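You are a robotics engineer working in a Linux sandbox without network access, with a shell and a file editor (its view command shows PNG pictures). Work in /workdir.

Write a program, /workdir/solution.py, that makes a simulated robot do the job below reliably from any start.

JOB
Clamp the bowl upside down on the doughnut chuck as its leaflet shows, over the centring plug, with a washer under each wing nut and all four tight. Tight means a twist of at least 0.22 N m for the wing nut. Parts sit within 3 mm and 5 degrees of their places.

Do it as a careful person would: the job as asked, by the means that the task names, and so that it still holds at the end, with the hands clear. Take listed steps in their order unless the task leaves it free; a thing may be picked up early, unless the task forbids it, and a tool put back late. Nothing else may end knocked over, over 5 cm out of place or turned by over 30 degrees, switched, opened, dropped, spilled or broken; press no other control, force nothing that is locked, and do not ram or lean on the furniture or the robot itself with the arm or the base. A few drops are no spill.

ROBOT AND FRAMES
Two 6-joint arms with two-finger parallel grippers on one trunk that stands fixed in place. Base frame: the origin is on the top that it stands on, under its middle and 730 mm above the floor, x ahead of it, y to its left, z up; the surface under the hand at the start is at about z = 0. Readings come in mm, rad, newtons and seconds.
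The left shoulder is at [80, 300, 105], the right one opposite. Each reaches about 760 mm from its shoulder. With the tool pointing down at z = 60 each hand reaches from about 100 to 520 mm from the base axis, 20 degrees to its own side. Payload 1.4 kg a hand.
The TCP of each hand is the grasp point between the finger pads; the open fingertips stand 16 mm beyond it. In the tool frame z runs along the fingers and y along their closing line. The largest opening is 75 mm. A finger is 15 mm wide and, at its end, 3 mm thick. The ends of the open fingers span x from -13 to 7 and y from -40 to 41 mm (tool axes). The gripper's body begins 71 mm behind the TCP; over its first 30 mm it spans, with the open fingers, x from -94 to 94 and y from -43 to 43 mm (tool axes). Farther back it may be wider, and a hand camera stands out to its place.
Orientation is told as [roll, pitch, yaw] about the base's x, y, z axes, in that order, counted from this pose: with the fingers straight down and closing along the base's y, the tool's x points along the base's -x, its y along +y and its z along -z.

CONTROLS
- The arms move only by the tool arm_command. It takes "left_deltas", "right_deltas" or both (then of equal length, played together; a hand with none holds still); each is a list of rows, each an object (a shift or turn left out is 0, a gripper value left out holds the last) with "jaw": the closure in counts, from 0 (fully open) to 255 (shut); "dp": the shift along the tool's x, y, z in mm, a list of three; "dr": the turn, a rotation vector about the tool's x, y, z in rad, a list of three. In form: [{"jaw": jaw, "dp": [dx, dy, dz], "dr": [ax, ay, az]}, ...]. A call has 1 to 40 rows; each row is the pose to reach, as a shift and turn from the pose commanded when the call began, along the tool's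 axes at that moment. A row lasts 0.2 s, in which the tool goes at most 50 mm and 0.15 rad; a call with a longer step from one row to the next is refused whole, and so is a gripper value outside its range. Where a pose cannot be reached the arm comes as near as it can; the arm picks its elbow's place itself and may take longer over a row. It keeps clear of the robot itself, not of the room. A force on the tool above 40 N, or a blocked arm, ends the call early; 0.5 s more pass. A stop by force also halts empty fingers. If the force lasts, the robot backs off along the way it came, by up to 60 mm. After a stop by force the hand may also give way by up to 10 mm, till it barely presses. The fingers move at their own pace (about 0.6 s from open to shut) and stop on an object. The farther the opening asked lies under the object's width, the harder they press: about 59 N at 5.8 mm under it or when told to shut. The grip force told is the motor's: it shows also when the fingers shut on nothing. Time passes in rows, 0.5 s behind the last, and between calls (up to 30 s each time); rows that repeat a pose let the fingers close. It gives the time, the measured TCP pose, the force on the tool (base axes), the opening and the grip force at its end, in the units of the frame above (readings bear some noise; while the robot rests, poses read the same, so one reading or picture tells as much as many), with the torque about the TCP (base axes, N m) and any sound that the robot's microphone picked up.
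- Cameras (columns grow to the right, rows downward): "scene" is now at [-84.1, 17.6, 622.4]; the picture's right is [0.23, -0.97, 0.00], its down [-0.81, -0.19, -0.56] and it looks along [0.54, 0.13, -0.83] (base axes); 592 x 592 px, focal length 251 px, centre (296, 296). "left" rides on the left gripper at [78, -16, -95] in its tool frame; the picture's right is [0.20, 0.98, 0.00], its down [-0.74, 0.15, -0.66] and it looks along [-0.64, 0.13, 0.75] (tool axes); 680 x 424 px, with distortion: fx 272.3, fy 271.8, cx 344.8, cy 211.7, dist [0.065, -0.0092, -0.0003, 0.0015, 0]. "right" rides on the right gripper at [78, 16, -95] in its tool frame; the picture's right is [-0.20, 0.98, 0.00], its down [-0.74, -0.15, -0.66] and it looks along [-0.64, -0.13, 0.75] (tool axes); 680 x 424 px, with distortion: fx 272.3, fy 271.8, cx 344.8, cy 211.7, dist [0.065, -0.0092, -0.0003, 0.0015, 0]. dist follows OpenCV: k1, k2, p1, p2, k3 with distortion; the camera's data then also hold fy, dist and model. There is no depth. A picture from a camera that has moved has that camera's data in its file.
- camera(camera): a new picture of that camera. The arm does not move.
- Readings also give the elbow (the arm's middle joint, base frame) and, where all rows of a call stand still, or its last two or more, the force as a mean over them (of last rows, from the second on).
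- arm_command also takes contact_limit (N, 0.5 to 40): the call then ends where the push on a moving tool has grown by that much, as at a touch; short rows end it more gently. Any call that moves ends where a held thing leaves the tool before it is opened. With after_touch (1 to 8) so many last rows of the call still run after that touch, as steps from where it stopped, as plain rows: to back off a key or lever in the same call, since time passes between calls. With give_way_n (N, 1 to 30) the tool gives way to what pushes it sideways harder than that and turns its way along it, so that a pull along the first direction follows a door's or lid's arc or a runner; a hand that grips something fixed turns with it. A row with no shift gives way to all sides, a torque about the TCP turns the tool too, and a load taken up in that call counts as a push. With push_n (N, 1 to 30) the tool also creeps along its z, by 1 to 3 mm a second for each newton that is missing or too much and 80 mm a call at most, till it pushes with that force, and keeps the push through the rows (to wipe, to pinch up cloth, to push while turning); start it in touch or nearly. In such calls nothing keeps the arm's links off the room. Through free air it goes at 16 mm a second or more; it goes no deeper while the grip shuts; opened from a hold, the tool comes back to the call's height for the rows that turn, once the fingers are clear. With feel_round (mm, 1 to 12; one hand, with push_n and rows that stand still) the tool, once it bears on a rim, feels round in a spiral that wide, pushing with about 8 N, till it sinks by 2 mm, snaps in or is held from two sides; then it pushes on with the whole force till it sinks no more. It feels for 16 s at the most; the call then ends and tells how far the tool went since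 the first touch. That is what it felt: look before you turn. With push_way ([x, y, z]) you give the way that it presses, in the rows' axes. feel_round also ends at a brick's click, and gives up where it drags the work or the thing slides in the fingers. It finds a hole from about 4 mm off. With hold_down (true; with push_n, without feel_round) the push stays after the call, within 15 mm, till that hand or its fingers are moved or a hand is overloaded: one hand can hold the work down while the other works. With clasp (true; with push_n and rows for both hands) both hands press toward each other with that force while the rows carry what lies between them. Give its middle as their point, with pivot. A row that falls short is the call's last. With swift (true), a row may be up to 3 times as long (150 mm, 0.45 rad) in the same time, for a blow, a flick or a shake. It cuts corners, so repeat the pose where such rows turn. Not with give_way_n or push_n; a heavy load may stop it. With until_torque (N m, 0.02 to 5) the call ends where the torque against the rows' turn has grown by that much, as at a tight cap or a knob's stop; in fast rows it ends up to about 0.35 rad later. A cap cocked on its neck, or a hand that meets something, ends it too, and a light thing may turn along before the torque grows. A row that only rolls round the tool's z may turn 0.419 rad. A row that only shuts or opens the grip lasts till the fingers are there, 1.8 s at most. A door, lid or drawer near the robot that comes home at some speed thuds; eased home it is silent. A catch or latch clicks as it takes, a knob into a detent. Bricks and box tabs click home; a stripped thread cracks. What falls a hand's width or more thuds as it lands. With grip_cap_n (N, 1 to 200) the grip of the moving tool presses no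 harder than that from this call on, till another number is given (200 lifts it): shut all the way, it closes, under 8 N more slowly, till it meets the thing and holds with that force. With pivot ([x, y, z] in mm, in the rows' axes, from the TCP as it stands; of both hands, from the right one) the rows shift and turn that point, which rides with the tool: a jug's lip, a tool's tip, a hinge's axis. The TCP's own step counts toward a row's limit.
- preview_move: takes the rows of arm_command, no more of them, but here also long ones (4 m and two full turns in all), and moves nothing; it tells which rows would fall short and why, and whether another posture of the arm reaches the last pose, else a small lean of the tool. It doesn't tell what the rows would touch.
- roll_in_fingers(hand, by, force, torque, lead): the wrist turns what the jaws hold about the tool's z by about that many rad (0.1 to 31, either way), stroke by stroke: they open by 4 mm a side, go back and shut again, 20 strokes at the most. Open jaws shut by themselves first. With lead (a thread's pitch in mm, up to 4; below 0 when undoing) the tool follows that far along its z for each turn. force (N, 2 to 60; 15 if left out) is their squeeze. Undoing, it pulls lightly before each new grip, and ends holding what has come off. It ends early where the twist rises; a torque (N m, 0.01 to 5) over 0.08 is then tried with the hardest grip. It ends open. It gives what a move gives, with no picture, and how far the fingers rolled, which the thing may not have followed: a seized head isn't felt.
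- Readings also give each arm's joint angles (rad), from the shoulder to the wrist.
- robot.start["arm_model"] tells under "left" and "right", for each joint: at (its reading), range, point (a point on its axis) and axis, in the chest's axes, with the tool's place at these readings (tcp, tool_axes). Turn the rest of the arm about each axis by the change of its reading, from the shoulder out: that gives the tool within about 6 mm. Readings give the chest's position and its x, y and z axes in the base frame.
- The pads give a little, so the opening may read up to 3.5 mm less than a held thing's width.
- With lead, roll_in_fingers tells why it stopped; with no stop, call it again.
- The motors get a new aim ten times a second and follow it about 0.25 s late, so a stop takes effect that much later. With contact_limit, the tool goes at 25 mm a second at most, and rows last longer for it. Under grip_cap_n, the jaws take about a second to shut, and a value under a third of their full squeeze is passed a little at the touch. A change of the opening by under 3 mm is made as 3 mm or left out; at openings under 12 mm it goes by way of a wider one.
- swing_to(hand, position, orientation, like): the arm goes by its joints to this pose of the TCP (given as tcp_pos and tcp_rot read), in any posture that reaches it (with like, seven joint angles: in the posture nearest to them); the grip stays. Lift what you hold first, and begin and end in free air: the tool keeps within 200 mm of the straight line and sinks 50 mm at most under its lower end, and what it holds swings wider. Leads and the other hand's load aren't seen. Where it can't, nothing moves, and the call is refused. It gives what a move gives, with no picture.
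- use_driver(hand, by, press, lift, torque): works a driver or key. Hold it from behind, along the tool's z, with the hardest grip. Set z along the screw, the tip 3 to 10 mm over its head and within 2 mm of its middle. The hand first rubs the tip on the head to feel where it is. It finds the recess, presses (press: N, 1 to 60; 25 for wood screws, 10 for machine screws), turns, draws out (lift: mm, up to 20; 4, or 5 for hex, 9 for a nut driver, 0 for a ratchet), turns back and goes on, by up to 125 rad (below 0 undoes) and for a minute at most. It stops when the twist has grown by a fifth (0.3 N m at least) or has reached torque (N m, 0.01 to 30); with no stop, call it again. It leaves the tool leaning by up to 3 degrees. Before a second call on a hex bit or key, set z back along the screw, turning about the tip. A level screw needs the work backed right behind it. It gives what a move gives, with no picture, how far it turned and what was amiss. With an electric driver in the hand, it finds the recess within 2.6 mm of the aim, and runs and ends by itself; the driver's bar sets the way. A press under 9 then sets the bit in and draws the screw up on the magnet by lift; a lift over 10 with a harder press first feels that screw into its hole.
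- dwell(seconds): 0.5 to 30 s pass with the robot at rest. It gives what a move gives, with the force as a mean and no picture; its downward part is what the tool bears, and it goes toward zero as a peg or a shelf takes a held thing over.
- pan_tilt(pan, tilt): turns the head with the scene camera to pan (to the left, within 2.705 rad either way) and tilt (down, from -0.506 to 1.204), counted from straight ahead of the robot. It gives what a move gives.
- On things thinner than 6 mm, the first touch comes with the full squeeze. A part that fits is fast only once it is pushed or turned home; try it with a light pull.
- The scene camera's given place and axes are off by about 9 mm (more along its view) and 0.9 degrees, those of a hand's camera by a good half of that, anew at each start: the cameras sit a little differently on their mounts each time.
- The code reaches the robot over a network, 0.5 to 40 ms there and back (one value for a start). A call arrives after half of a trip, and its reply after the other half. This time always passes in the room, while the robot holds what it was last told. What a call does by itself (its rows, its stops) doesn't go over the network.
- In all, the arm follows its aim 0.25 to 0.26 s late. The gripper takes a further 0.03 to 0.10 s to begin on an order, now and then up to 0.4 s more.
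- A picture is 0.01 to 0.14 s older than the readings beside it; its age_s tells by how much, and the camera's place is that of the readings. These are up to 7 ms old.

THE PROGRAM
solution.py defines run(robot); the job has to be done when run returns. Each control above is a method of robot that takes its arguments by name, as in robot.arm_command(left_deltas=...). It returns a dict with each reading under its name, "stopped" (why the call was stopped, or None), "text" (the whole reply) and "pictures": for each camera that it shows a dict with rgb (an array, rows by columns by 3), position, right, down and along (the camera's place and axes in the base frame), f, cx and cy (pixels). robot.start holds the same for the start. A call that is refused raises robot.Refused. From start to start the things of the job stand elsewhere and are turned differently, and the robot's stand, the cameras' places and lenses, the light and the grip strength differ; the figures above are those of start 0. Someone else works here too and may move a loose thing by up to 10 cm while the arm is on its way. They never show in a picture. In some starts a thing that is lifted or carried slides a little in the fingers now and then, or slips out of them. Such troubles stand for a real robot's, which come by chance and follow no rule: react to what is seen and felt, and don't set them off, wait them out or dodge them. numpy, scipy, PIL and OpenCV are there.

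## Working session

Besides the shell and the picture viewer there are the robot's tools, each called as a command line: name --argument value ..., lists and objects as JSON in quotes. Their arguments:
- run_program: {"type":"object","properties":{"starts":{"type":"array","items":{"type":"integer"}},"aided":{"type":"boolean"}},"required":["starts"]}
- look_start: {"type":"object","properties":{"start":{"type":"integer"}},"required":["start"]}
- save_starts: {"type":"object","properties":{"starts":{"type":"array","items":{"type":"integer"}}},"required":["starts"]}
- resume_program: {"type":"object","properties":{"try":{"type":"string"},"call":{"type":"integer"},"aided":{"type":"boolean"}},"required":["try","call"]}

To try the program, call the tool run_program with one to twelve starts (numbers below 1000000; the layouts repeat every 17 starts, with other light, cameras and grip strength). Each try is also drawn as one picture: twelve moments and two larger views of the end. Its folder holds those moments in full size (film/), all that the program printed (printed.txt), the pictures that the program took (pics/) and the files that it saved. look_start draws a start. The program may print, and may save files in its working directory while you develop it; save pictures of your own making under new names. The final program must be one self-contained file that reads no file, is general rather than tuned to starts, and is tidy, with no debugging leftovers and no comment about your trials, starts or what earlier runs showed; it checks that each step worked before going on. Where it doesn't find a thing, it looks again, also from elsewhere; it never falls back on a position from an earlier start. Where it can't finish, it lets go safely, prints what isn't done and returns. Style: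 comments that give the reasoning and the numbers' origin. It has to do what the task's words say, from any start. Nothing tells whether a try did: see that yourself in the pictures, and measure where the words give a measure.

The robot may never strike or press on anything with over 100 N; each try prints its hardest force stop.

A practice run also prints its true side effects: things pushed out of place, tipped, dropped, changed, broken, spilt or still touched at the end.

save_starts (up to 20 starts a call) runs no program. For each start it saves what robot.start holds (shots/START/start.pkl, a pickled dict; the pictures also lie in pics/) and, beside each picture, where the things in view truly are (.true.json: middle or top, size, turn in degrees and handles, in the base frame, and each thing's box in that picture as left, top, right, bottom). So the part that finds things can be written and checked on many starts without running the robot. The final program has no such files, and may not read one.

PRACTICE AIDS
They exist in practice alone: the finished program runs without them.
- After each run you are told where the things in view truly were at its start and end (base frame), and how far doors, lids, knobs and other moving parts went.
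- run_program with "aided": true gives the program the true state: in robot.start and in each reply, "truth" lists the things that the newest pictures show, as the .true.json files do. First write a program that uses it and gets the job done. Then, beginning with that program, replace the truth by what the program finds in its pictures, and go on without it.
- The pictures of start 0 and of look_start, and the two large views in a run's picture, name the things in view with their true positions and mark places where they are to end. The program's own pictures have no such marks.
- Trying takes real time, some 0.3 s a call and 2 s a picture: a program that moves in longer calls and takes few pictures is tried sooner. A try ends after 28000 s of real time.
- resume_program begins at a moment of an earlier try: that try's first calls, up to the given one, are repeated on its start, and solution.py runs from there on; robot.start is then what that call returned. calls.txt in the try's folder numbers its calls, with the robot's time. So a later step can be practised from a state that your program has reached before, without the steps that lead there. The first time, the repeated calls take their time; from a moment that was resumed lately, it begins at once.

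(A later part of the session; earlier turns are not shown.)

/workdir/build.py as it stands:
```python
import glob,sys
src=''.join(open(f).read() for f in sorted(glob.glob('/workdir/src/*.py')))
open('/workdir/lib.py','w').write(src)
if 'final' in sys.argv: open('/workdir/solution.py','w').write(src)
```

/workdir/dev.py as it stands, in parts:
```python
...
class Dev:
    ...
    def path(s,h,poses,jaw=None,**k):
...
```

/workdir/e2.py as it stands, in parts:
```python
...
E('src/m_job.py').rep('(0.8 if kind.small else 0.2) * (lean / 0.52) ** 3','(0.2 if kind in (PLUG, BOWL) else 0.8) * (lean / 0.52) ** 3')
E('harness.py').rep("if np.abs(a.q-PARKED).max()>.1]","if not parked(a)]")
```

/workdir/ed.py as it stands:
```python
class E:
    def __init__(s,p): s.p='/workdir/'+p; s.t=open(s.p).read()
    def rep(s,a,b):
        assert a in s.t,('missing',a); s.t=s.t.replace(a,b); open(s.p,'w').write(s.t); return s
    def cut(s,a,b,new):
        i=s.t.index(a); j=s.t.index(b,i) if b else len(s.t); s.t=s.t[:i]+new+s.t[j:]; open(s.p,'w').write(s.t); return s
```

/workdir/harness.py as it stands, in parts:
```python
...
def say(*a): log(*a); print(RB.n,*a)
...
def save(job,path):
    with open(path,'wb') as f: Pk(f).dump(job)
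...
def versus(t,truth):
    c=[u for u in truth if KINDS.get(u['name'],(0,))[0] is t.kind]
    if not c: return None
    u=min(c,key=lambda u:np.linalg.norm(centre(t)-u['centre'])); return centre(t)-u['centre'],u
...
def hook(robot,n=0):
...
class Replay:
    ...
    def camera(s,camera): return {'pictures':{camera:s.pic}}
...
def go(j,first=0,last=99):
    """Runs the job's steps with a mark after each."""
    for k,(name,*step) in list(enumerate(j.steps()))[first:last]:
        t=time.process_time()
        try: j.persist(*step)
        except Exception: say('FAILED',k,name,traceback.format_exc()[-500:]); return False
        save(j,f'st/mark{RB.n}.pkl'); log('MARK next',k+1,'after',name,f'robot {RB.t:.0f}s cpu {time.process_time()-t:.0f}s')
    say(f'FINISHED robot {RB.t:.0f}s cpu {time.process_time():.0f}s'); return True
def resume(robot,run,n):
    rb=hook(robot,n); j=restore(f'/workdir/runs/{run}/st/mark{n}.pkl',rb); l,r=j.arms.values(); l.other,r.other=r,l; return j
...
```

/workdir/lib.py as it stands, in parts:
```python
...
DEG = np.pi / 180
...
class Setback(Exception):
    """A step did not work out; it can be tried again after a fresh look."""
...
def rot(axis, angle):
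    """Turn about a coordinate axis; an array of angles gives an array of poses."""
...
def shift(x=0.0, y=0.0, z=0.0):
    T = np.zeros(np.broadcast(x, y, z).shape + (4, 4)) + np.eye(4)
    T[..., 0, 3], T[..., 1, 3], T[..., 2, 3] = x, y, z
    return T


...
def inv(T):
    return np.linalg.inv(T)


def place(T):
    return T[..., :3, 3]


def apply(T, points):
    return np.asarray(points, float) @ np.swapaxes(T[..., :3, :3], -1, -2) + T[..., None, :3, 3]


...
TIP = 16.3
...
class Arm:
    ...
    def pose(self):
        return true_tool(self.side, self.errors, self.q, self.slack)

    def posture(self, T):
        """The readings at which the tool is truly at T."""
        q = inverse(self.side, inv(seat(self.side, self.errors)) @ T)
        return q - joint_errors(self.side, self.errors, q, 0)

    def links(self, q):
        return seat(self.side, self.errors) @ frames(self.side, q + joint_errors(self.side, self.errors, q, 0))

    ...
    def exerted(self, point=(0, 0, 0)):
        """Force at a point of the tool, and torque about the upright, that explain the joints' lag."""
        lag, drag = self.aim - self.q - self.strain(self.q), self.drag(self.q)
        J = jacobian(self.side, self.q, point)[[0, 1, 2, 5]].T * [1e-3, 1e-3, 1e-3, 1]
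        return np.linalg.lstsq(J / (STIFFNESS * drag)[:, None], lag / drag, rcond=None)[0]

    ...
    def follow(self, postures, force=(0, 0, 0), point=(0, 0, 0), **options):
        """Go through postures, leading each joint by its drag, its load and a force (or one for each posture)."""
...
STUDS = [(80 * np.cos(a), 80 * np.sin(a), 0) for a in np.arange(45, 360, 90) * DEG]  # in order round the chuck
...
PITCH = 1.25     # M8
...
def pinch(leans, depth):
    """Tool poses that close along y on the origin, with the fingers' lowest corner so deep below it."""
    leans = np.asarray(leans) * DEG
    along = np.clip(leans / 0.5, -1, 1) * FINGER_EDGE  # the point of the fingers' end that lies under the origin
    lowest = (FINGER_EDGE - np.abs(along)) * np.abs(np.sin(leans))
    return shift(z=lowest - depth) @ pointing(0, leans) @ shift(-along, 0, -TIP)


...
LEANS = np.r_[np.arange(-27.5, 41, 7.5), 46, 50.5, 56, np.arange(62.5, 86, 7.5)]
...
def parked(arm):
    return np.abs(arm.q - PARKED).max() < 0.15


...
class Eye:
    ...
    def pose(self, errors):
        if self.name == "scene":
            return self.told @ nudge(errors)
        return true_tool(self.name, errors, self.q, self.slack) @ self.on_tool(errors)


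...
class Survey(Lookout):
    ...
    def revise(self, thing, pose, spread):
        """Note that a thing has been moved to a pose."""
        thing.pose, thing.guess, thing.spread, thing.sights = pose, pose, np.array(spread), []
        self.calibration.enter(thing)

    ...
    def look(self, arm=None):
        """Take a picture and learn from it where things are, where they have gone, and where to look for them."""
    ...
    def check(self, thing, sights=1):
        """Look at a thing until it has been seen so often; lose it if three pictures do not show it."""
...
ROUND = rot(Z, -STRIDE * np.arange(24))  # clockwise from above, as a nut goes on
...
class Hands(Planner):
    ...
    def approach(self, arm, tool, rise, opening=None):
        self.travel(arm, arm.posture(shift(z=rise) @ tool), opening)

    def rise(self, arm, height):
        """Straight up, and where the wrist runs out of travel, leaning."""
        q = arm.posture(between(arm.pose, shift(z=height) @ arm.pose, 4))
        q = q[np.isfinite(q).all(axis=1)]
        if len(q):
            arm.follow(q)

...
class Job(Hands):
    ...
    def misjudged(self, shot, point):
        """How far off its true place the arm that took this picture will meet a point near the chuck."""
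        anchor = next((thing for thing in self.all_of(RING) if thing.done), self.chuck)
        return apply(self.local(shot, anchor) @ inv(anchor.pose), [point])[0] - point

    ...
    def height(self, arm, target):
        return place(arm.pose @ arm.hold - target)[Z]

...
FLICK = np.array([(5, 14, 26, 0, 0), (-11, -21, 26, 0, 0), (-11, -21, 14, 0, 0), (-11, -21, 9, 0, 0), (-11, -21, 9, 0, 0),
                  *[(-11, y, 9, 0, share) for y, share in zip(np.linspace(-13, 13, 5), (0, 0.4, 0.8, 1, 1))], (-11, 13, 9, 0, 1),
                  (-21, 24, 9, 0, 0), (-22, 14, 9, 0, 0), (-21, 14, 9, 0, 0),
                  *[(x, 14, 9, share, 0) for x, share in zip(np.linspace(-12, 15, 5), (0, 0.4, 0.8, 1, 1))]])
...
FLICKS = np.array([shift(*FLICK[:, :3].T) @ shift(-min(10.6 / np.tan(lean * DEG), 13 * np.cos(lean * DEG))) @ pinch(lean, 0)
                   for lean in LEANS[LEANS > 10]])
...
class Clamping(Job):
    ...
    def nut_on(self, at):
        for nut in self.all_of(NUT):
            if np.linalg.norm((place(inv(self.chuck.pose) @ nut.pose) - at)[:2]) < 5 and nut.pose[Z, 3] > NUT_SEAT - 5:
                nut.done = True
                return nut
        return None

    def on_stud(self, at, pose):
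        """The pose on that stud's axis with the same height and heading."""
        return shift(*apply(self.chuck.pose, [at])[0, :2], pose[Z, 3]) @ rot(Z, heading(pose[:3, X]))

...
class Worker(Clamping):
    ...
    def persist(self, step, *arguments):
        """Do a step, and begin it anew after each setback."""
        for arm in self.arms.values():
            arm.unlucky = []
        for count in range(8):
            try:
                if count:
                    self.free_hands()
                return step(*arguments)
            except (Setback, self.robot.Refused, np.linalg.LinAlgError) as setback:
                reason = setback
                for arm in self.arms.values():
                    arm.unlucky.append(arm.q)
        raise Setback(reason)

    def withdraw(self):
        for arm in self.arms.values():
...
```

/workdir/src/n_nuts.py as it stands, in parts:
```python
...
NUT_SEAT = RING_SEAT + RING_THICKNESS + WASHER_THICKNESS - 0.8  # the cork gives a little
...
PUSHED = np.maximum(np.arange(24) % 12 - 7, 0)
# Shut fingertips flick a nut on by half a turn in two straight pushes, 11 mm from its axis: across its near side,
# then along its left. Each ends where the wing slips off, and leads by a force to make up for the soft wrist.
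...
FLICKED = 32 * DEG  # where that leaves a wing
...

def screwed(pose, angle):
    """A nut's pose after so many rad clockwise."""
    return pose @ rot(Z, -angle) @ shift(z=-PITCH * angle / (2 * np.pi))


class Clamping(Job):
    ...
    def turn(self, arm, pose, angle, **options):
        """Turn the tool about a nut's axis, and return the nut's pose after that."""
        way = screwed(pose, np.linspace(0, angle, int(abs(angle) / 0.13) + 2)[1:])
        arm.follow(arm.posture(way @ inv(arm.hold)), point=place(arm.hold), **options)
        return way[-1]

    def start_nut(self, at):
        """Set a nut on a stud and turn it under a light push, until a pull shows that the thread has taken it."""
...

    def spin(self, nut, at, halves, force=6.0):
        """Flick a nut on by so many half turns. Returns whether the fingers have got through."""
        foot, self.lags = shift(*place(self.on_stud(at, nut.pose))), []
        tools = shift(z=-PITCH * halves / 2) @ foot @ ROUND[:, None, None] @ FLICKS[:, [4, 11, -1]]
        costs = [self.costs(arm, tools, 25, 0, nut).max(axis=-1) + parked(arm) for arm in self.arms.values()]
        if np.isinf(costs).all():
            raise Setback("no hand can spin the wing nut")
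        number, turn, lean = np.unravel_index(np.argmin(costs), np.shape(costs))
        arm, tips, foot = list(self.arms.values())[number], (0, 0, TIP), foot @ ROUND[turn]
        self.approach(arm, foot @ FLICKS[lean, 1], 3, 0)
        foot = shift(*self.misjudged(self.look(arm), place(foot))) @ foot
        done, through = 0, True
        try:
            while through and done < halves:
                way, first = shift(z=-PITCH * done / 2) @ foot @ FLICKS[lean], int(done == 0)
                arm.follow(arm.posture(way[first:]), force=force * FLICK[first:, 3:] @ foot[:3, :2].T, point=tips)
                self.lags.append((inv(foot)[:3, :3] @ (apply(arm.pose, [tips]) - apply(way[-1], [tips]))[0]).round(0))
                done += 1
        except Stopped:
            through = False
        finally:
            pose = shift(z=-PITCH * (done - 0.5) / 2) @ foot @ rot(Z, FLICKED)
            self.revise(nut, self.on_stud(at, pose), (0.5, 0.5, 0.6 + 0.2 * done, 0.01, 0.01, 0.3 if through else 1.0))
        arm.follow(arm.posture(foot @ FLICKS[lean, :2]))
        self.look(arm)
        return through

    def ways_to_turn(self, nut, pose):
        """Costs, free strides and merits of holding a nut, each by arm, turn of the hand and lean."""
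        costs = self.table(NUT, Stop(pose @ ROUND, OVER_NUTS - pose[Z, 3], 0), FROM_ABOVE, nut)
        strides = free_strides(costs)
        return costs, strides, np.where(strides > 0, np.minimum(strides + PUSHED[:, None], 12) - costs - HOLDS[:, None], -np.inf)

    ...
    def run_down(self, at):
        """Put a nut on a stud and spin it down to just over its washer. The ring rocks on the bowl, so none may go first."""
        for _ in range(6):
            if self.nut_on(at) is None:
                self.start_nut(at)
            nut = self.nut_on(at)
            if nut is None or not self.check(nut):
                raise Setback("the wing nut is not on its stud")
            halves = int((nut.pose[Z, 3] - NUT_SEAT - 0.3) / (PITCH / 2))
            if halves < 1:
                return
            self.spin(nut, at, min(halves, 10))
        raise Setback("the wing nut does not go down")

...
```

resume_program --try "046_start30" --call 292 --aided true

```text
start 30: the program ran to its end; ended at 615 s after 29 calls; force stops 0; side effects: none; picture: runs/048_start30/film.png
truly, at the start (base frame, mm): centring plug middle [391.0, -522.0, 13.0], turned -48.0 degrees; turned bowl middle [740.0, -466.0, 28.0], turned 37.0 degrees; plywood clamp ring middle [399.0, 88.0, 6.0], turned -56.0 degrees; steel washer middle [47.0, -152.0, 19.0], turned -21.0 degrees; steel washer middle [99.0, -172.0, 19.0], turned -21.0 degrees; steel washer middle [152.0, -192.0, 19.0], turned -21.0 degrees; steel washer middle [204.0, -212.0, 19.0], turned -21.0 degrees; wing nut middle [309.0, -45.0, 6.0], turned -10.0 degrees; wing nut middle [178.0, 22.0, 6.0], turned 162.0 degrees; wing nut middle [462.0, -105.0, 6.0], turned -178.0 degrees; wing nut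 middle [289.0, -112.0, 6.0], turned 39.0 degrees; ring rest middle [238.0, 201.0, 8.0], turned -60.0 degrees; long peg board middle [134.0, -159.0, 11.0], turned -21.0 degrees; chuck leaflet middle [773.0, -160.0, 133.0], turned -45.0 degrees
truly, at the end (base frame, mm): turned bowl middle [489.0, -269.0, 76.0], turned 65.0 degrees; plywood clamp ring middle [489.0, -269.0, 86.0], turned -135.0 degrees; steel washer middle [569.0, -269.0, 94.0], turned 44.0 degrees; steel washer middle [489.0, -348.0, 93.0], turned 179.0 degrees; steel washer middle [489.0, -189.0, 94.0], turned -165.0 degrees; wing nut middle [309.0, -45.0, 6.0], turned -10.0 degrees; wing nut middle [178.0, 22.0, 6.0], turned 162.0 degrees; wing nut middle [488.0, -189.0, 108.0], turned 57.0 degrees; wing nut middle [289.0, -112.0, 6.0], turned 39.0 degrees; chuck leaflet middle [773.0, -160.0, 133.0], turned -45.0 degrees; long peg board middle [133.0, -160.0, 11.0], turned -21.0 degrees; ring rest middle [238.0, 201.0, 8.0], turned -60.0 degrees
297 spin 0 1 True right lean 18 z 100.3 -> 100.1 100.3 yaw 62 54 seen 1 (111.0, -127.0) [40. -3. 11.]
302 spin 0 1 True right lean 18 z 100.3 -> 100.6 100.6 yaw 62 62 seen 1 (111.0, 62.0) [37. -2. 10.]
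307 spin 0 1 True right lean 18 z 100.6 -> 100.5 100.4 yaw 62 58 seen 1 (111.0, 26.0) [40. -2. 13.]
314 spin 0 3 True right lean 18 z 100.4 -> 98.8 98.8 yaw 62 59 seen 1 (110.0, 58.0) [35. -0. 10.] [40. -4. 12.] [37. -2. 13.]
321 spin 0 3 True right lean 17 z 98.8 -> 96.9 97.5 yaw 62 58 seen 1 (108.0, 57.0) [41. -1. 11.] [36. -2. 12.] [34. -3. 12.]
```

```bash
cd /workdir; cat > solution.py <<'E'
import sys; sys.path.insert(0,'/workdir')
from harness import *
def run(robot):
    j=resume(robot,'046_start30',292); at=STUDS[0]; nut=j.nut_on(at); rb=j.robot; arm=j.arms['right']
    for lean,yaw in ((0,30),(4,15)):
        foot=shift(*place(j.on_stud(at,nut.pose)))@rot(Z,yaw*DEG); tips=(0,0,TIP); L=LEANS[LEANS>10][lean]
        j.approach(arm,foot@FLICKS[lean,1],3,0); foot=shift(*j.misjudged(j.look(arm),place(foot)))@foot
        for k in range(5):
            way=foot@FLICKS[lean]; force=6*FLICK[:,3:]@foot[:3,:2].T; out=[]
            for a,b in [((int(k==0),5),(5,12),(12,15),(15,20)),((0,12),(12,20))][k>=2]:
                arm.follow(arm.posture(way[a:b]),force=force[a:b],point=tips)
                p=inv(foot)[:3,:3]@(apply(arm.pose,[(5,0,TIP)])-apply(way[b-1],[(5,0,TIP)]))[0]
                rb.camera(camera='right'); v=versus(nut,rb.truth); out.append(f'{p.round(0)} {(v[1]["yaw"]-yaw)%360:.0f}')
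            say(L,*out)
        arm.follow(arm.posture(way[:2]))
E
```

```text
(no output)
```

resume_program --try "046_start30" --call 292 --aided true

```text
start 30: the program crashed; ended at 568 s after 9 calls; force stops 0; side effects: none; picture: runs/049_start30/film.png
truly, at the start (base frame, mm): centring plug middle [391.0, -522.0, 13.0], turned -48.0 degrees; turned bowl middle [740.0, -466.0, 28.0], turned 37.0 degrees; plywood clamp ring middle [399.0, 88.0, 6.0], turned -56.0 degrees; steel washer middle [47.0, -152.0, 19.0], turned -21.0 degrees; steel washer middle [99.0, -172.0, 19.0], turned -21.0 degrees; steel washer middle [152.0, -192.0, 19.0], turned -21.0 degrees; steel washer middle [204.0, -212.0, 19.0], turned -21.0 degrees; wing nut middle [309.0, -45.0, 6.0], turned -10.0 degrees; wing nut middle [178.0, 22.0, 6.0], turned 162.0 degrees; wing nut middle [462.0, -105.0, 6.0], turned -178.0 degrees; wing nut middle [289.0, -112.0, 6.0], turned 39.0 degrees; ring rest middle [238.0, 201.0, 8.0], turned -60.0 degrees; long peg board middle [134.0, -159.0, 11.0], turned -21.0 degrees; chuck leaflet middle [773.0, -160.0, 133.0], turned -45.0 degrees
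truly, at the end (base frame, mm): turned bowl middle [489.0, -269.0, 76.0], turned 65.0 degrees; plywood clamp ring middle [489.0, -269.0, 86.0], turned -135.0 degrees; steel washer middle [569.0, -269.0, 94.0], turned 44.0 degrees; steel washer middle [489.0, -189.0, 94.0], turned -165.0 degrees; wing nut middle [309.0, -45.0, 6.0], turned -10.0 degrees; wing nut middle [178.0, 22.0, 6.0], turned 162.0 degrees; wing nut middle [488.0, -189.0, 111.0], turned -135.0 degrees; wing nut middle [289.0, -112.0, 6.0], turned 39.0 degrees; chuck leaflet middle [773.0, -160.0, 133.0], turned -45.0 degrees; long peg board middle [133.0, -160.0, 11.0], turned -21.0 degrees; ring rest middle [238.0, 201.0, 8.0], turned -60.0 degrees
Traceback (most recent call last):
  File "solution.py", line 12, in run
    p=inv(foot)[:3,:3]@(apply(arm.pose,[(5,0,TIP)])-apply(way[b-1],[(5,0,TIP)]))[0]
                                                          ~~~^^^^^
IndexError: index 19 is out of bounds for axis 0 with size 19
```

```bash
cd /workdir; sed -i 's/\[((int(k==0),5),(5,12),(12,15),(15,20)),((0,12),(12,20))\]/[((int(k==0),5),(5,11),(11,14),(14,19)),((0,11),(11,19))]/' solution.py; sed -i 's/FLICKS\[:, \[4, 11, -1\]\]/FLICKS[:, [4, 10, -1]]/' src/n_nuts.py; python3 build.py
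```

```text
(no output)
```

resume_program --try "046_start30" --call 292 --aided true

```text
start 30: the program ran to its end; ended at 624 s after 62 calls; force stops 0; side effects: none; picture: runs/050_start30/film.png
truly, at the start (base frame, mm): centring plug middle [391.0, -522.0, 13.0], turned -48.0 degrees; turned bowl middle [740.0, -466.0, 28.0], turned 37.0 degrees; plywood clamp ring middle [399.0, 88.0, 6.0], turned -56.0 degrees; steel washer middle [47.0, -152.0, 19.0], turned -21.0 degrees; steel washer middle [99.0, -172.0, 19.0], turned -21.0 degrees; steel washer middle [152.0, -192.0, 19.0], turned -21.0 degrees; steel washer middle [204.0, -212.0, 19.0], turned -21.0 degrees; wing nut middle [309.0, -45.0, 6.0], turned -10.0 degrees; wing nut middle [178.0, 22.0, 6.0], turned 162.0 degrees; wing nut middle [462.0, -105.0, 6.0], turned -178.0 degrees; wing nut middle [289.0, -112.0, 6.0], turned 39.0 degrees; ring rest middle [238.0, 201.0, 8.0], turned -60.0 degrees; long peg board middle [134.0, -159.0, 11.0], turned -21.0 degrees; chuck leaflet middle [773.0, -160.0, 133.0], turned -45.0 degrees
truly, at the end (base frame, mm): turned bowl middle [489.0, -269.0, 76.0], turned 65.0 degrees; plywood clamp ring middle [489.0, -269.0, 86.0], turned -135.0 degrees; steel washer middle [569.0, -269.0, 94.0], turned 44.0 degrees; steel washer middle [489.0, -348.0, 93.0], turned 179.0 degrees; steel washer middle [408.0, -269.0, 93.0], turned 104.0 degrees; steel washer middle [489.0, -189.0, 94.0], turned -165.0 degrees; wing nut middle [309.0, -45.0, 6.0], turned -10.0 degrees; wing nut middle [178.0, 22.0, 6.0], turned 162.0 degrees; wing nut middle [488.0, -189.0, 109.0], turned -90.0 degrees; wing nut middle [289.0, -112.0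, 6.0], turned 39.0 degrees; chuck leaflet middle [773.0, -160.0, 133.0], turned -45.0 degrees; long peg board middle [133.0, -160.0, 11.0], turned -21.0 degrees; ring rest middle [238.0, 201.0, 8.0], turned -60.0 degrees
302 17.5 [-0.  1. -0.] 225 [-4. 34. -4.] 199 [ 1.  2. -2.] 199 [41. -5. 12.] 197
310 17.5 [ 0. -1. -1.] 197 [-4. 34. -2.] 124 [ 0.  4. -2.] 124 [35. -1. 10.] 30
314 17.5 [-4. 32. -3.] 315 [39.  1. 10.] 276
318 17.5 [-4. 33. -2.] 281 [38. -2. 11.] 201
322 17.5 [-5. 32. -2.] 130 [36. -1. 10.] 25
333 46.0 [-1.  1.  2.] 40 [-5. 33. -1.] 311 [1. 1. 0.] 311 [26.  3. 24.] 255
341 46.0 [ 0.  0. -0.] 255 [-3. 34. -1.] 255 [ 1. -0.  1.] 255 [28.  1. 26.] 255
345 46.0 [-1. 33.  2.] 255 [27.  2. 26.] 255
349 46.0 [-2. 34.  0.] 255 [28.  1. 27.] 255
353 46.0 [-3. 34. -0.] 255 [27.  1. 26.] 255
```

```bash
cd /workdir; python3 - <<'E'
from ed import E
e=E('src/n_nuts.py')
e.cut('# Shut fingertips flick','def screwed','''FLICKED = 30 * DEG  # where a flick leaves a wing, counted from the hand's heading


def flick(lean):
    """Tool poses, over a nut's foot, by which the shut fingertips push it on by half a turn.

    They push in two straight lines, 10 mm from its axis: across its near side, then along its left. The wing slips off
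    after 16 mm. Its 0.05 N m bend the soft wrist by up to 25 mm, less so along the fingers, so each push goes on beyond that.
    """
    sine, cosine = np.sin(lean * DEG), np.cos(lean * DEG)
    way = [(5, 14, 26), (-10, -21, 26), (-10, -21, 13), (-10, -21, 9), *np.linspace((-10, -21, 9), (-10, 42, 9), 7), (-10, 42, 9),
           (-21, 28, 9), (-22, 13.5, 9), *np.linspace((-22, 13.5, 9), (18 + 24 * cosine, 13.5, 9), 7)]
    # That is the way of the front of the fingers' end, which is 13 mm broad, within the wings' height.
    return shift(*np.transpose(way)) @ shift(-min(10.6 * cosine / sine, 13 * cosine)) @ pinch(lean, 0)


FLICKS = np.array([flick(lean) for lean in LEANS[LEANS > 10]])


''')
e.rep("force=force * FLICK[first:, 3:] @ foot[:3, :2].T, point=tips)","point=tips)").rep(", force=6.0):","):")
E
python3 build.py; cat > solution.py <<'E'
import sys; sys.path.insert(0,'/workdir')
from harness import *
def run(robot):
    j=resume(robot,'046_start30',292); at=STUDS[0]; nut=j.nut_on(at); rb=j.robot; arm=j.arms['right']
    for lean,yaw in ((0,30),(4,0),(7,30)):
        foot=shift(*place(j.on_stud(at,nut.pose)))@rot(Z,yaw*DEG); tips=(0,0,TIP); L=LEANS[LEANS>10][lean]
        j.approach(arm,foot@FLICKS[lean,1],3,0); foot=shift(*j.misjudged(j.look(arm),place(foot)))@foot
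        for k in range(4):
            way=foot@FLICKS[lean]; out=[]
            for a,b in ((int(k==0),12),(12,21)):
                arm.follow(arm.posture(way[a:b]),point=tips)
                p=inv(foot)[:3,:3]@(apply(arm.pose,[(5,0,TIP)])-apply(way[b-1],[(5,0,TIP)]))[0]
                rb.camera(camera='right'); v=versus(nut,rb.truth); out.append(f'{p.round(0)} {(v[1]["yaw"]-yaw)%360:.0f}')
            say(L,*out); foot=shift(z=-.6)@foot; nut.pose=shift(z=-.6)@nut.pose
        arm.follow(arm.posture(way[:2])); j.revise(nut,j.on_stud(at,foot@rot(Z,FLICKED)),(.5,.5,1,.01,.01,.4))
E
```

```text
(no output)
```

resume_program --try "046_start30" --call 292 --aided true

```text
start 30: the program ran to its end; ended at 636 s after 57 calls; force stops 0; side effects: none; picture: runs/051_start30/film.png
truly, at the start (base frame, mm): centring plug middle [391.0, -522.0, 13.0], turned -48.0 degrees; turned bowl middle [740.0, -466.0, 28.0], turned 37.0 degrees; plywood clamp ring middle [399.0, 88.0, 6.0], turned -56.0 degrees; steel washer middle [47.0, -152.0, 19.0], turned -21.0 degrees; steel washer middle [99.0, -172.0, 19.0], turned -21.0 degrees; steel washer middle [152.0, -192.0, 19.0], turned -21.0 degrees; steel washer middle [204.0, -212.0, 19.0], turned -21.0 degrees; wing nut middle [309.0, -45.0, 6.0], turned -10.0 degrees; wing nut middle [178.0, 22.0, 6.0], turned 162.0 degrees; wing nut middle [462.0, -105.0, 6.0], turned -178.0 degrees; wing nut middle [289.0, -112.0, 6.0], turned 39.0 degrees; ring rest middle [238.0, 201.0, 8.0], turned -60.0 degrees; long peg board middle [134.0, -159.0, 11.0], turned -21.0 degrees; chuck leaflet middle [773.0, -160.0, 133.0], turned -45.0 degrees
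truly, at the end (base frame, mm): turned bowl middle [489.0, -269.0, 76.0], turned 65.0 degrees; plywood clamp ring middle [488.0, -268.0, 86.0], turned -135.0 degrees; steel washer middle [408.0, -268.0, 92.0], turned 104.0 degrees; steel washer middle [489.0, -189.0, 92.0], turned 168.0 degrees; wing nut middle [309.0, -45.0, 6.0], turned -10.0 degrees; wing nut middle [178.0, 22.0, 6.0], turned 162.0 degrees; wing nut middle [488.0, -189.0, 106.0], turned -30.0 degrees; wing nut middle [289.0, -112.0, 6.0], turned 39.0 degrees; chuck leaflet middle [773.0, -160.0, 133.0], turned -45.0 degrees; long peg board middle [133.0, -160.0, 11.0], turned -21.0 degrees; ring rest middle [238.0, 201.0, 8.0], turned -60.0 degrees
298 17.5 [-0. -2. -1.] 134 [-10.   2.  -1.] 28
302 17.5 [-1. -2. -2.] 299 [-32.  -0.   1.] 222
306 17.5 [-3. -1. -3.] 132 [-8.  2. -3.] 23
310 17.5 [-0. -1. -2.] 301 [-30.   1.   2.] 220
317 46.0 [-1. -2.  1.] 250 [-6.  1. -5.] 211
321 46.0 [-2. -6.  1.] 125 [-24.  -1. -15.] 36
325 46.0 [-3. -2. -2.] 307 [-7.  0. -6.] 206
329 46.0 [-3. -4. -1.] 127 [-4.  2. -1.] 34
336 62.5 [-2. -2.  0.] 315 [-4.  1. -5.] 209
340 62.5 [-1. -2. -1.] 128 [-32.  -7.  -5.] 121
344 62.5 [ 0. -2. -2.] 119 [-6.  3. -8.] 33
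348 62.5 [-1. -2. -1.] 307 [-31.  -7.  -3.] 300
```

```bash
cd /workdir; python3 - <<'E'
from ed import E
e=E('src/n_nuts.py')
e.cut('def flick(lean)','def screwed','''def flick(lean):
    """Tool poses, over a nut's foot, by which the shut fingertips push it on by half a turn.

    They push twice: across its near side, then along its left. The wing slips off after about 16 mm, but its
    0.05 N m bend the soft wrist by up to 25 mm, less so along the fingers, and each push goes on beyond that.
    """
    sine, cosine = np.sin(lean * DEG), np.cos(lean * DEG)
    way = [(8, 12, 26), (-10, -21, 26), (-10, -21, 13), (-10, -21, 9), *np.linspace((-10, -21, 9), (-10, 24, 9), 5),
           (-7, 35, 9), (-2, 44, 9), (-2, 44, 9), (-20, 30, 9), (-21, 16, 9), (-19, 16, 9),
           (-8, 16, 9), (8, 16, 9), (19 + 24 * cosine, 7, 13)]
    # That is the way of the front of the fingers' end, which is 13 mm broad, within the wings' height.
    return shift(*np.transpose(way)) @ shift(-min(10.6 * cosine / sine, 13 * cosine)) @ pinch(lean, 0)


FLICKS = np.array([flick(lean) for lean in LEANS[LEANS > 10]])


''')
e.cut('    def spin(self','    def ways_to_turn','''    def spin(self, nut, at, halves):
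        """Flick a nut on by so many half turns."""
        foot, self.lags = shift(*place(self.on_stud(at, nut.pose))), []
        tools = shift(z=-PITCH * halves / 2) @ foot @ ROUND[:, None, None] @ FLICKS[:, [3, 10, -2, -1]]
        costs = [self.costs(arm, tools, 17, 0, nut).max(axis=-1) + parked(arm) for arm in self.arms.values()]
        if np.isinf(costs).all():
            raise Setback("no hand can spin the wing nut")
        number, turn, lean = np.unravel_index(np.argmin(costs), np.shape(costs))
        arm, tips, foot = list(self.arms.values())[number], (0, 0, TIP), foot @ ROUND[turn]
        self.approach(arm, foot @ FLICKS[lean, 1], 3, 0)
        foot = shift(*self.misjudged(self.look(arm), place(foot))) @ foot
        # Now and then a flick misses, so only a look can tell how far the nut has got.
        self.revise(nut, self.on_stud(at, shift(z=-0.4 * PITCH * halves) @ foot @ rot(Z, FLICKED)),
                    (0.5, 0.5, 0.6 + 0.2 * halves, 0.01, 0.01, 0.7))
        for done in range(halves):
            way = arm.posture(shift(z=-0.4 * PITCH * done) @ foot @ FLICKS[lean])
            arm.follow(way[int(done == 0):-3])
            with contextlib.suppress(Stopped):
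                arm.follow(way[-3:], contact_limit=25)
            self.lags.append(np.r_[(inv(foot)[:3, :3] @ (apply(arm.pose, [tips]) - apply(arm.links(way[-1])[6], [tips]))[0]), np.linalg.norm(arm.exerted(tips)[:3])].round().astype(int))
        self.rise(arm, 17)
        arm.follow(way[1])
        self.look(arm)

''')
e.cut('        for _ in range(6):\n            if self.nut_on','        raise Setback("the wing nut does not go down")','''        for count in range(8):
            if self.nut_on(at) is None:
                self.start_nut(at)
            nut = self.nut_on(at)
            if nut is None or not self.check(nut):
                raise Setback("the wing nut is not on its stud")
            # It may meet its washer early where the opposite nut has tipped the ring.
            left = nut.pose[Z, 3] - NUT_SEAT
            if left < 0.8 + 0.2 * count:
                return
            self.spin(nut, at, int(np.clip(2 * (left - 0.2) / PITCH, 1, 12)))
''')
E
python3 build.py; cat > dev_nuts.py <<'E'
import sys; sys.path.insert(0,'/workdir')
from harness import *
def run(robot): go(Worker(hook(robot)))
E
cp dev_nuts.py solution.py; python3 - <<'E'
from ed import E
E('harness.py').rep("except Exception: say('FAILED',k,name,traceback.format_exc()[-500:]); return False","except Exception: say('FAILED',k,name,traceback.format_exc()[-500:]); save(j,'st/fail.pkl'); return False")
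E
```

```text
(no output)
```

run_program --starts '[17,32]' --aided true

```text
start 17: the program ran to its end; ended at 1826 s after 938 calls; force stops 0; side effects: none; picture: runs/052_start17/film.png
truly, at the start (base frame, mm): centring plug middle [771.0, -101.0, 13.0], turned 104.0 degrees; turned bowl middle [768.0, 138.0, 28.0], turned 145.0 degrees; plywood clamp ring middle [302.0, 237.0, 19.0], turned -9.0 degrees; steel washer middle [117.0, -44.0, 19.0], turned 7.0 degrees; steel washer middle [172.0, -37.0, 19.0], turned 7.0 degrees; steel washer middle [228.0, -31.0, 19.0], turned 7.0 degrees; steel washer middle [284.0, -24.0, 19.0], turned 7.0 degrees; wing nut middle [380.0, -68.0, 6.0], turned -85.0 degrees; wing nut middle [450.0, 123.0, 6.0], turned -149.0 degrees; wing nut middle [329.0, -46.0, 6.0], turned 115.0 degrees; wing nut middle [161.0, -109.0, 6.0], turned -162.0 degrees; ring rest middle [222.0, 262.0, 8.0], turned -8.0 degrees; long peg board middle [197.0, -10.0, 11.0], turned 7.0 degrees; chuck leaflet middle [760.0, 334.0, 133.0], turned 0.0 degrees
truly, at the end (base frame, mm): turned bowl middle [636.0, 54.0, 76.0], turned 128.0 degrees; plywood clamp ring middle [635.0, 56.0, 86.0], turned 0.0 degrees; steel washer middle [117.0, -44.0, 19.0], turned 7.0 degrees; steel washer middle [172.0, -37.0, 19.0], turned 7.0 degrees; steel washer middle [228.0, -31.0, 19.0], turned 7.0 degrees; steel washer middle [284.0, -24.0, 19.0], turned 7.0 degrees; wing nut middle [380.0, -68.0, 6.0], turned -85.0 degrees; wing nut middle [450.0, 123.0, 6.0], turned -149.0 degrees; wing nut middle [329.0, -46.0, 6.0], turned 115.0 degrees; wing nut middle [161.0, -109.0, 6.0], turned -162.0 degrees; chuck leaflet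 middle [759.0, 340.0, 133.0], turned -1.0 degrees; ring rest middle [222.0, 262.0, 8.0], turned -8.0 degrees
an 45 [-115.91  -31.06    0.  ]
689 lose plug [ 657.69 -127.05   12.74]
689 lose plug [ 657.69 -127.05   12.74]
689 dragged []
693 plan drag right plug [ 730.27 -112.22   22.36] lean 46 [ 615.41 -142.75   22.77] lean 42 [-115.91  -31.06    0.  ]
706 dragged [array([-105.54,  -31.76,    0.26])]
756 seated plug [ 0.62 -1.36 48.34] tilt 0.4 (array([ 1.52,  1.17, -0.69]), 0)
756 plan drag left bowl [746.93 151.53  68.14] lean 54 [730.08 182.78  69.1 ] lean 49 [-18.    31.18   0.  ]
770 dragged [array([-0.32,  1.8 ,  0.42])]
770 plan drag left bowl [744.31 150.27  68.2 ] lean 55 [727.43 181.66  69.2 ] lean 49 [-18.    31.18   0.  ]
784 dragged [array([-0.06,  0.43, -0.3 ])]
784 plan drag left bowl [757.04 134.14  68.36] lean 56 [740.26 166.23  69.75] lean 50 [-18.    31.18   0.  ]
790 SETBACK the left arm has not arrived
793 plan drag left bowl [753.77 156.65  67.76] lean 61 [736.56 186.97  68.62] lean 58 [-18.    31.18   0.  ]
809 dragged [array([-0.28,  0.35,  0.51])]
809 plan drag left bowl [742.53 149.46  68.88] lean 56 [724.38 179.27  69.08] lean 55 [-18.    31.18   0.  ]
822 dragged [array([-3.2 ,  8.46, -0.02])]
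822 plan drag left bowl [745.06 164.    69.29] lean 57 [720.54 188.68  70.15] lean 53 [-25.46  25.46   0.  ]
844 dragged [array([-0.7 , -0.19, -0.19])]
844 plan drag left bowl [742.06 165.07  67.6 ] lean 57 [717.18 188.64  68.73] lean 53 [-25.46  25.46   0.  ]
855 dragged [array([-7.8 , 10.13,  0.21])]
855 plan drag left bowl [734.75 169.77  70.21] lean 50 [717.5  184.93  71.12] lean 46 [-16.97  16.97   0.  ]
867 dragged [array([-0.58,  0.71, -0.19])]
867 plan drag left bowl [730.32 166.62  69.  ] lean 57 [714.11 183.87  69.62] lean 54 [-16.97  16.97   0.  ]
877 dragged [array([-5.86,  5.29, -0.21])]
907 seated bowl [ 0.09 -0.45 49.1 ] tilt 0.1 (array([-0.51,  2.05,  0.52]), 0)
934 SETBACK the ring is not in its place
936 plan drag left ring [567.21  85.39 104.55] lean 24 [544.7   91.5  104.79] lean 23 [-23.18   6.21   0.  ]
938 FAILED 5 fitting the ring                               ~~~~~~~^^^^^^^^^^^^^^^^^^^^^^
  File "/workdir/lib.py", line 414, in connect
    if linked(start, goal):
       ~~~~~~^^^^^^^^^^^^^
  File "/workdir/lib.py", line 412, in linked
    return np.allclose(reach(a, b), b)
                       ~~~~~^^^^^^
  File "/workdir/lib.py", line 407, in reach
    way = np.linspace(a, b, int(np.abs(b - a).max() / 0.04) + 2)
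                            ~~~^^^^^^^^^^^^^^^^^^^^^^^^^^^^
ValueError: cannot convert float NaN to integer

start 32: the program ran to its end; ended at 417 s after 178 calls; force stops 0; side effects: none; picture: runs/052_start32/film.png
truly, at the start (base frame, mm): centring plug middle [603.0, -106.0, 13.0], turned 6.0 degrees; turned bowl middle [796.0, 123.0, 28.0], turned -153.0 degrees; plywood clamp ring middle [413.0, 339.0, 15.0], turned 2.0 degrees; steel washer middle [100.0, -48.0, 19.0], turned -2.0 degrees; steel washer middle [156.0, -50.0, 19.0], turned -2.0 degrees; steel washer middle [212.0, -52.0, 19.0], turned -2.0 degrees; steel washer middle [268.0, -55.0, 19.0], turned -2.0 degrees; wing nut middle [334.0, -51.0, 6.0], turned 118.0 degrees; wing nut middle [262.0, -131.0, 6.0], turned 136.0 degrees; wing nut middle [393.0, -29.0, 6.0], turned -153.0 degrees; wing nut middle [125.0, 64.0, 6.0], turned 37.0 degrees; ring rest middle [278.0, 259.0, 8.0], turned -7.0 degrees; long peg board middle [185.0, -27.0, 11.0], turned -2.0 degrees; chuck leaflet middle [760.0, 334.0, 133.0], turned 0.0 degrees
truly, at the end (base frame, mm): centring plug middle [603.0, -106.0, 13.0], turned 6.0 degrees; turned bowl middle [796.0, 123.0, 28.0], turned -153.0 degrees; plywood clamp ring middle [413.0, 339.0, 15.0], turned 2.0 degrees; steel washer middle [100.0, -48.0, 19.0], turned -2.0 degrees; steel washer middle [156.0, -50.0, 19.0], turned -2.0 degrees; steel washer middle [212.0, -52.0, 19.0], turned -2.0 degrees; steel washer middle [268.0, -55.0, 19.0], turned -2.0 degrees; wing nut middle [334.0, -51.0, 6.0], turned 118.0 degrees; wing nut middle [262.0, -131.0, 6.0], turned 136.0 degrees; wing nut middle [393.0, -29.0, 6.0], turned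 -153.0 degrees; wing nut middle [125.0, 64.0, 6.0], turned 37.0 degrees; long peg board middle [185.0, -27.0, 11.0], turned -2.0 degrees; ring rest middle [278.0, 259.0, 8.0], turned -7.0 degrees
12 SETBACK no bowl to be found
26 SETBACK no bowl to be found
54 SETBACK no bowl to be found
76 SETBACK no bowl to be found
102 SETBACK no bowl to be found
126 SETBACK no bowl to be found
154 SETBACK no bowl to be found
178 SETBACK no bowl to be found
178 SETBACK no bowl to be found
178 FAILED 3 fitting the plug Traceback (most recent call last):
  File "/workdir/harness.py", line 103, in go
    try: j.persist(*step)
         ~~~~~~~~~^^^^^^^
  File "/workdir/lib.py", line 2274, in persist
    raise Setback(reason)
lib.Setback: no bowl to be found
```

```bash
cd /workdir && wc -l src/*.py && ls && ls runs | tail -5
```

```text
   191 src/a_base.py
   115 src/b_shapes.py
   128 src/c_space.py
   202 src/d_arm.py
   131 src/e_parts.py
   135 src/f_bench.py
   175 src/g_sight.py
   124 src/h_calib.py
   115 src/i_look.py
   253 src/j_survey.py
   173 src/k_plan.py
   159 src/l_hands.py
   118 src/m_job.py
   226 src/n_nuts.py
    57 src/o_run.py
  2302 total
__pycache__
arr.py
build.py
cal.py
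cal3.pkl
calall.py
data
dev.py
dev_full.py
dev_nuts.py
dm.py
e1.py
e2.py
e3.py
ed.py
exp.py
exp_nut.py
exp_rub.py
exp_spin.py
ext.py
fitk.py
geo.py
harness.py
kin.py
layouts.py
lib.py
lib_v0.py
lib_v1.py
mont.py
pics
pk.py
runs
sfit.py
sfm.py
shapefit.py
shots
slips.py
sm.py
solution.py
src
src_v0
src_v1
start0
sv.py
t1.py
t10.py
t11.py
t12.py
t13.py
t14.py
t15.py
t16.py
t17.py
t18.py
t19.py
t2.py
t20.py
t21.py
t22.out
t22.py
t23.py
t24.py
t25.py
t26.py
t27.py
t28.py
t29.py
t3.py
t30.py
t31.py
t32.py
t33.py
t34.py
t35.py
t36.py
t4.py
t40.py
t41.py
t42.py
t43.py
t5.py
t6.py
t7.py
t8.py
t9.py
truthlib.py
view
vis.py
why.py
why2.py
049_start30
050_start30
051_start30
052_start17
052_start32
```

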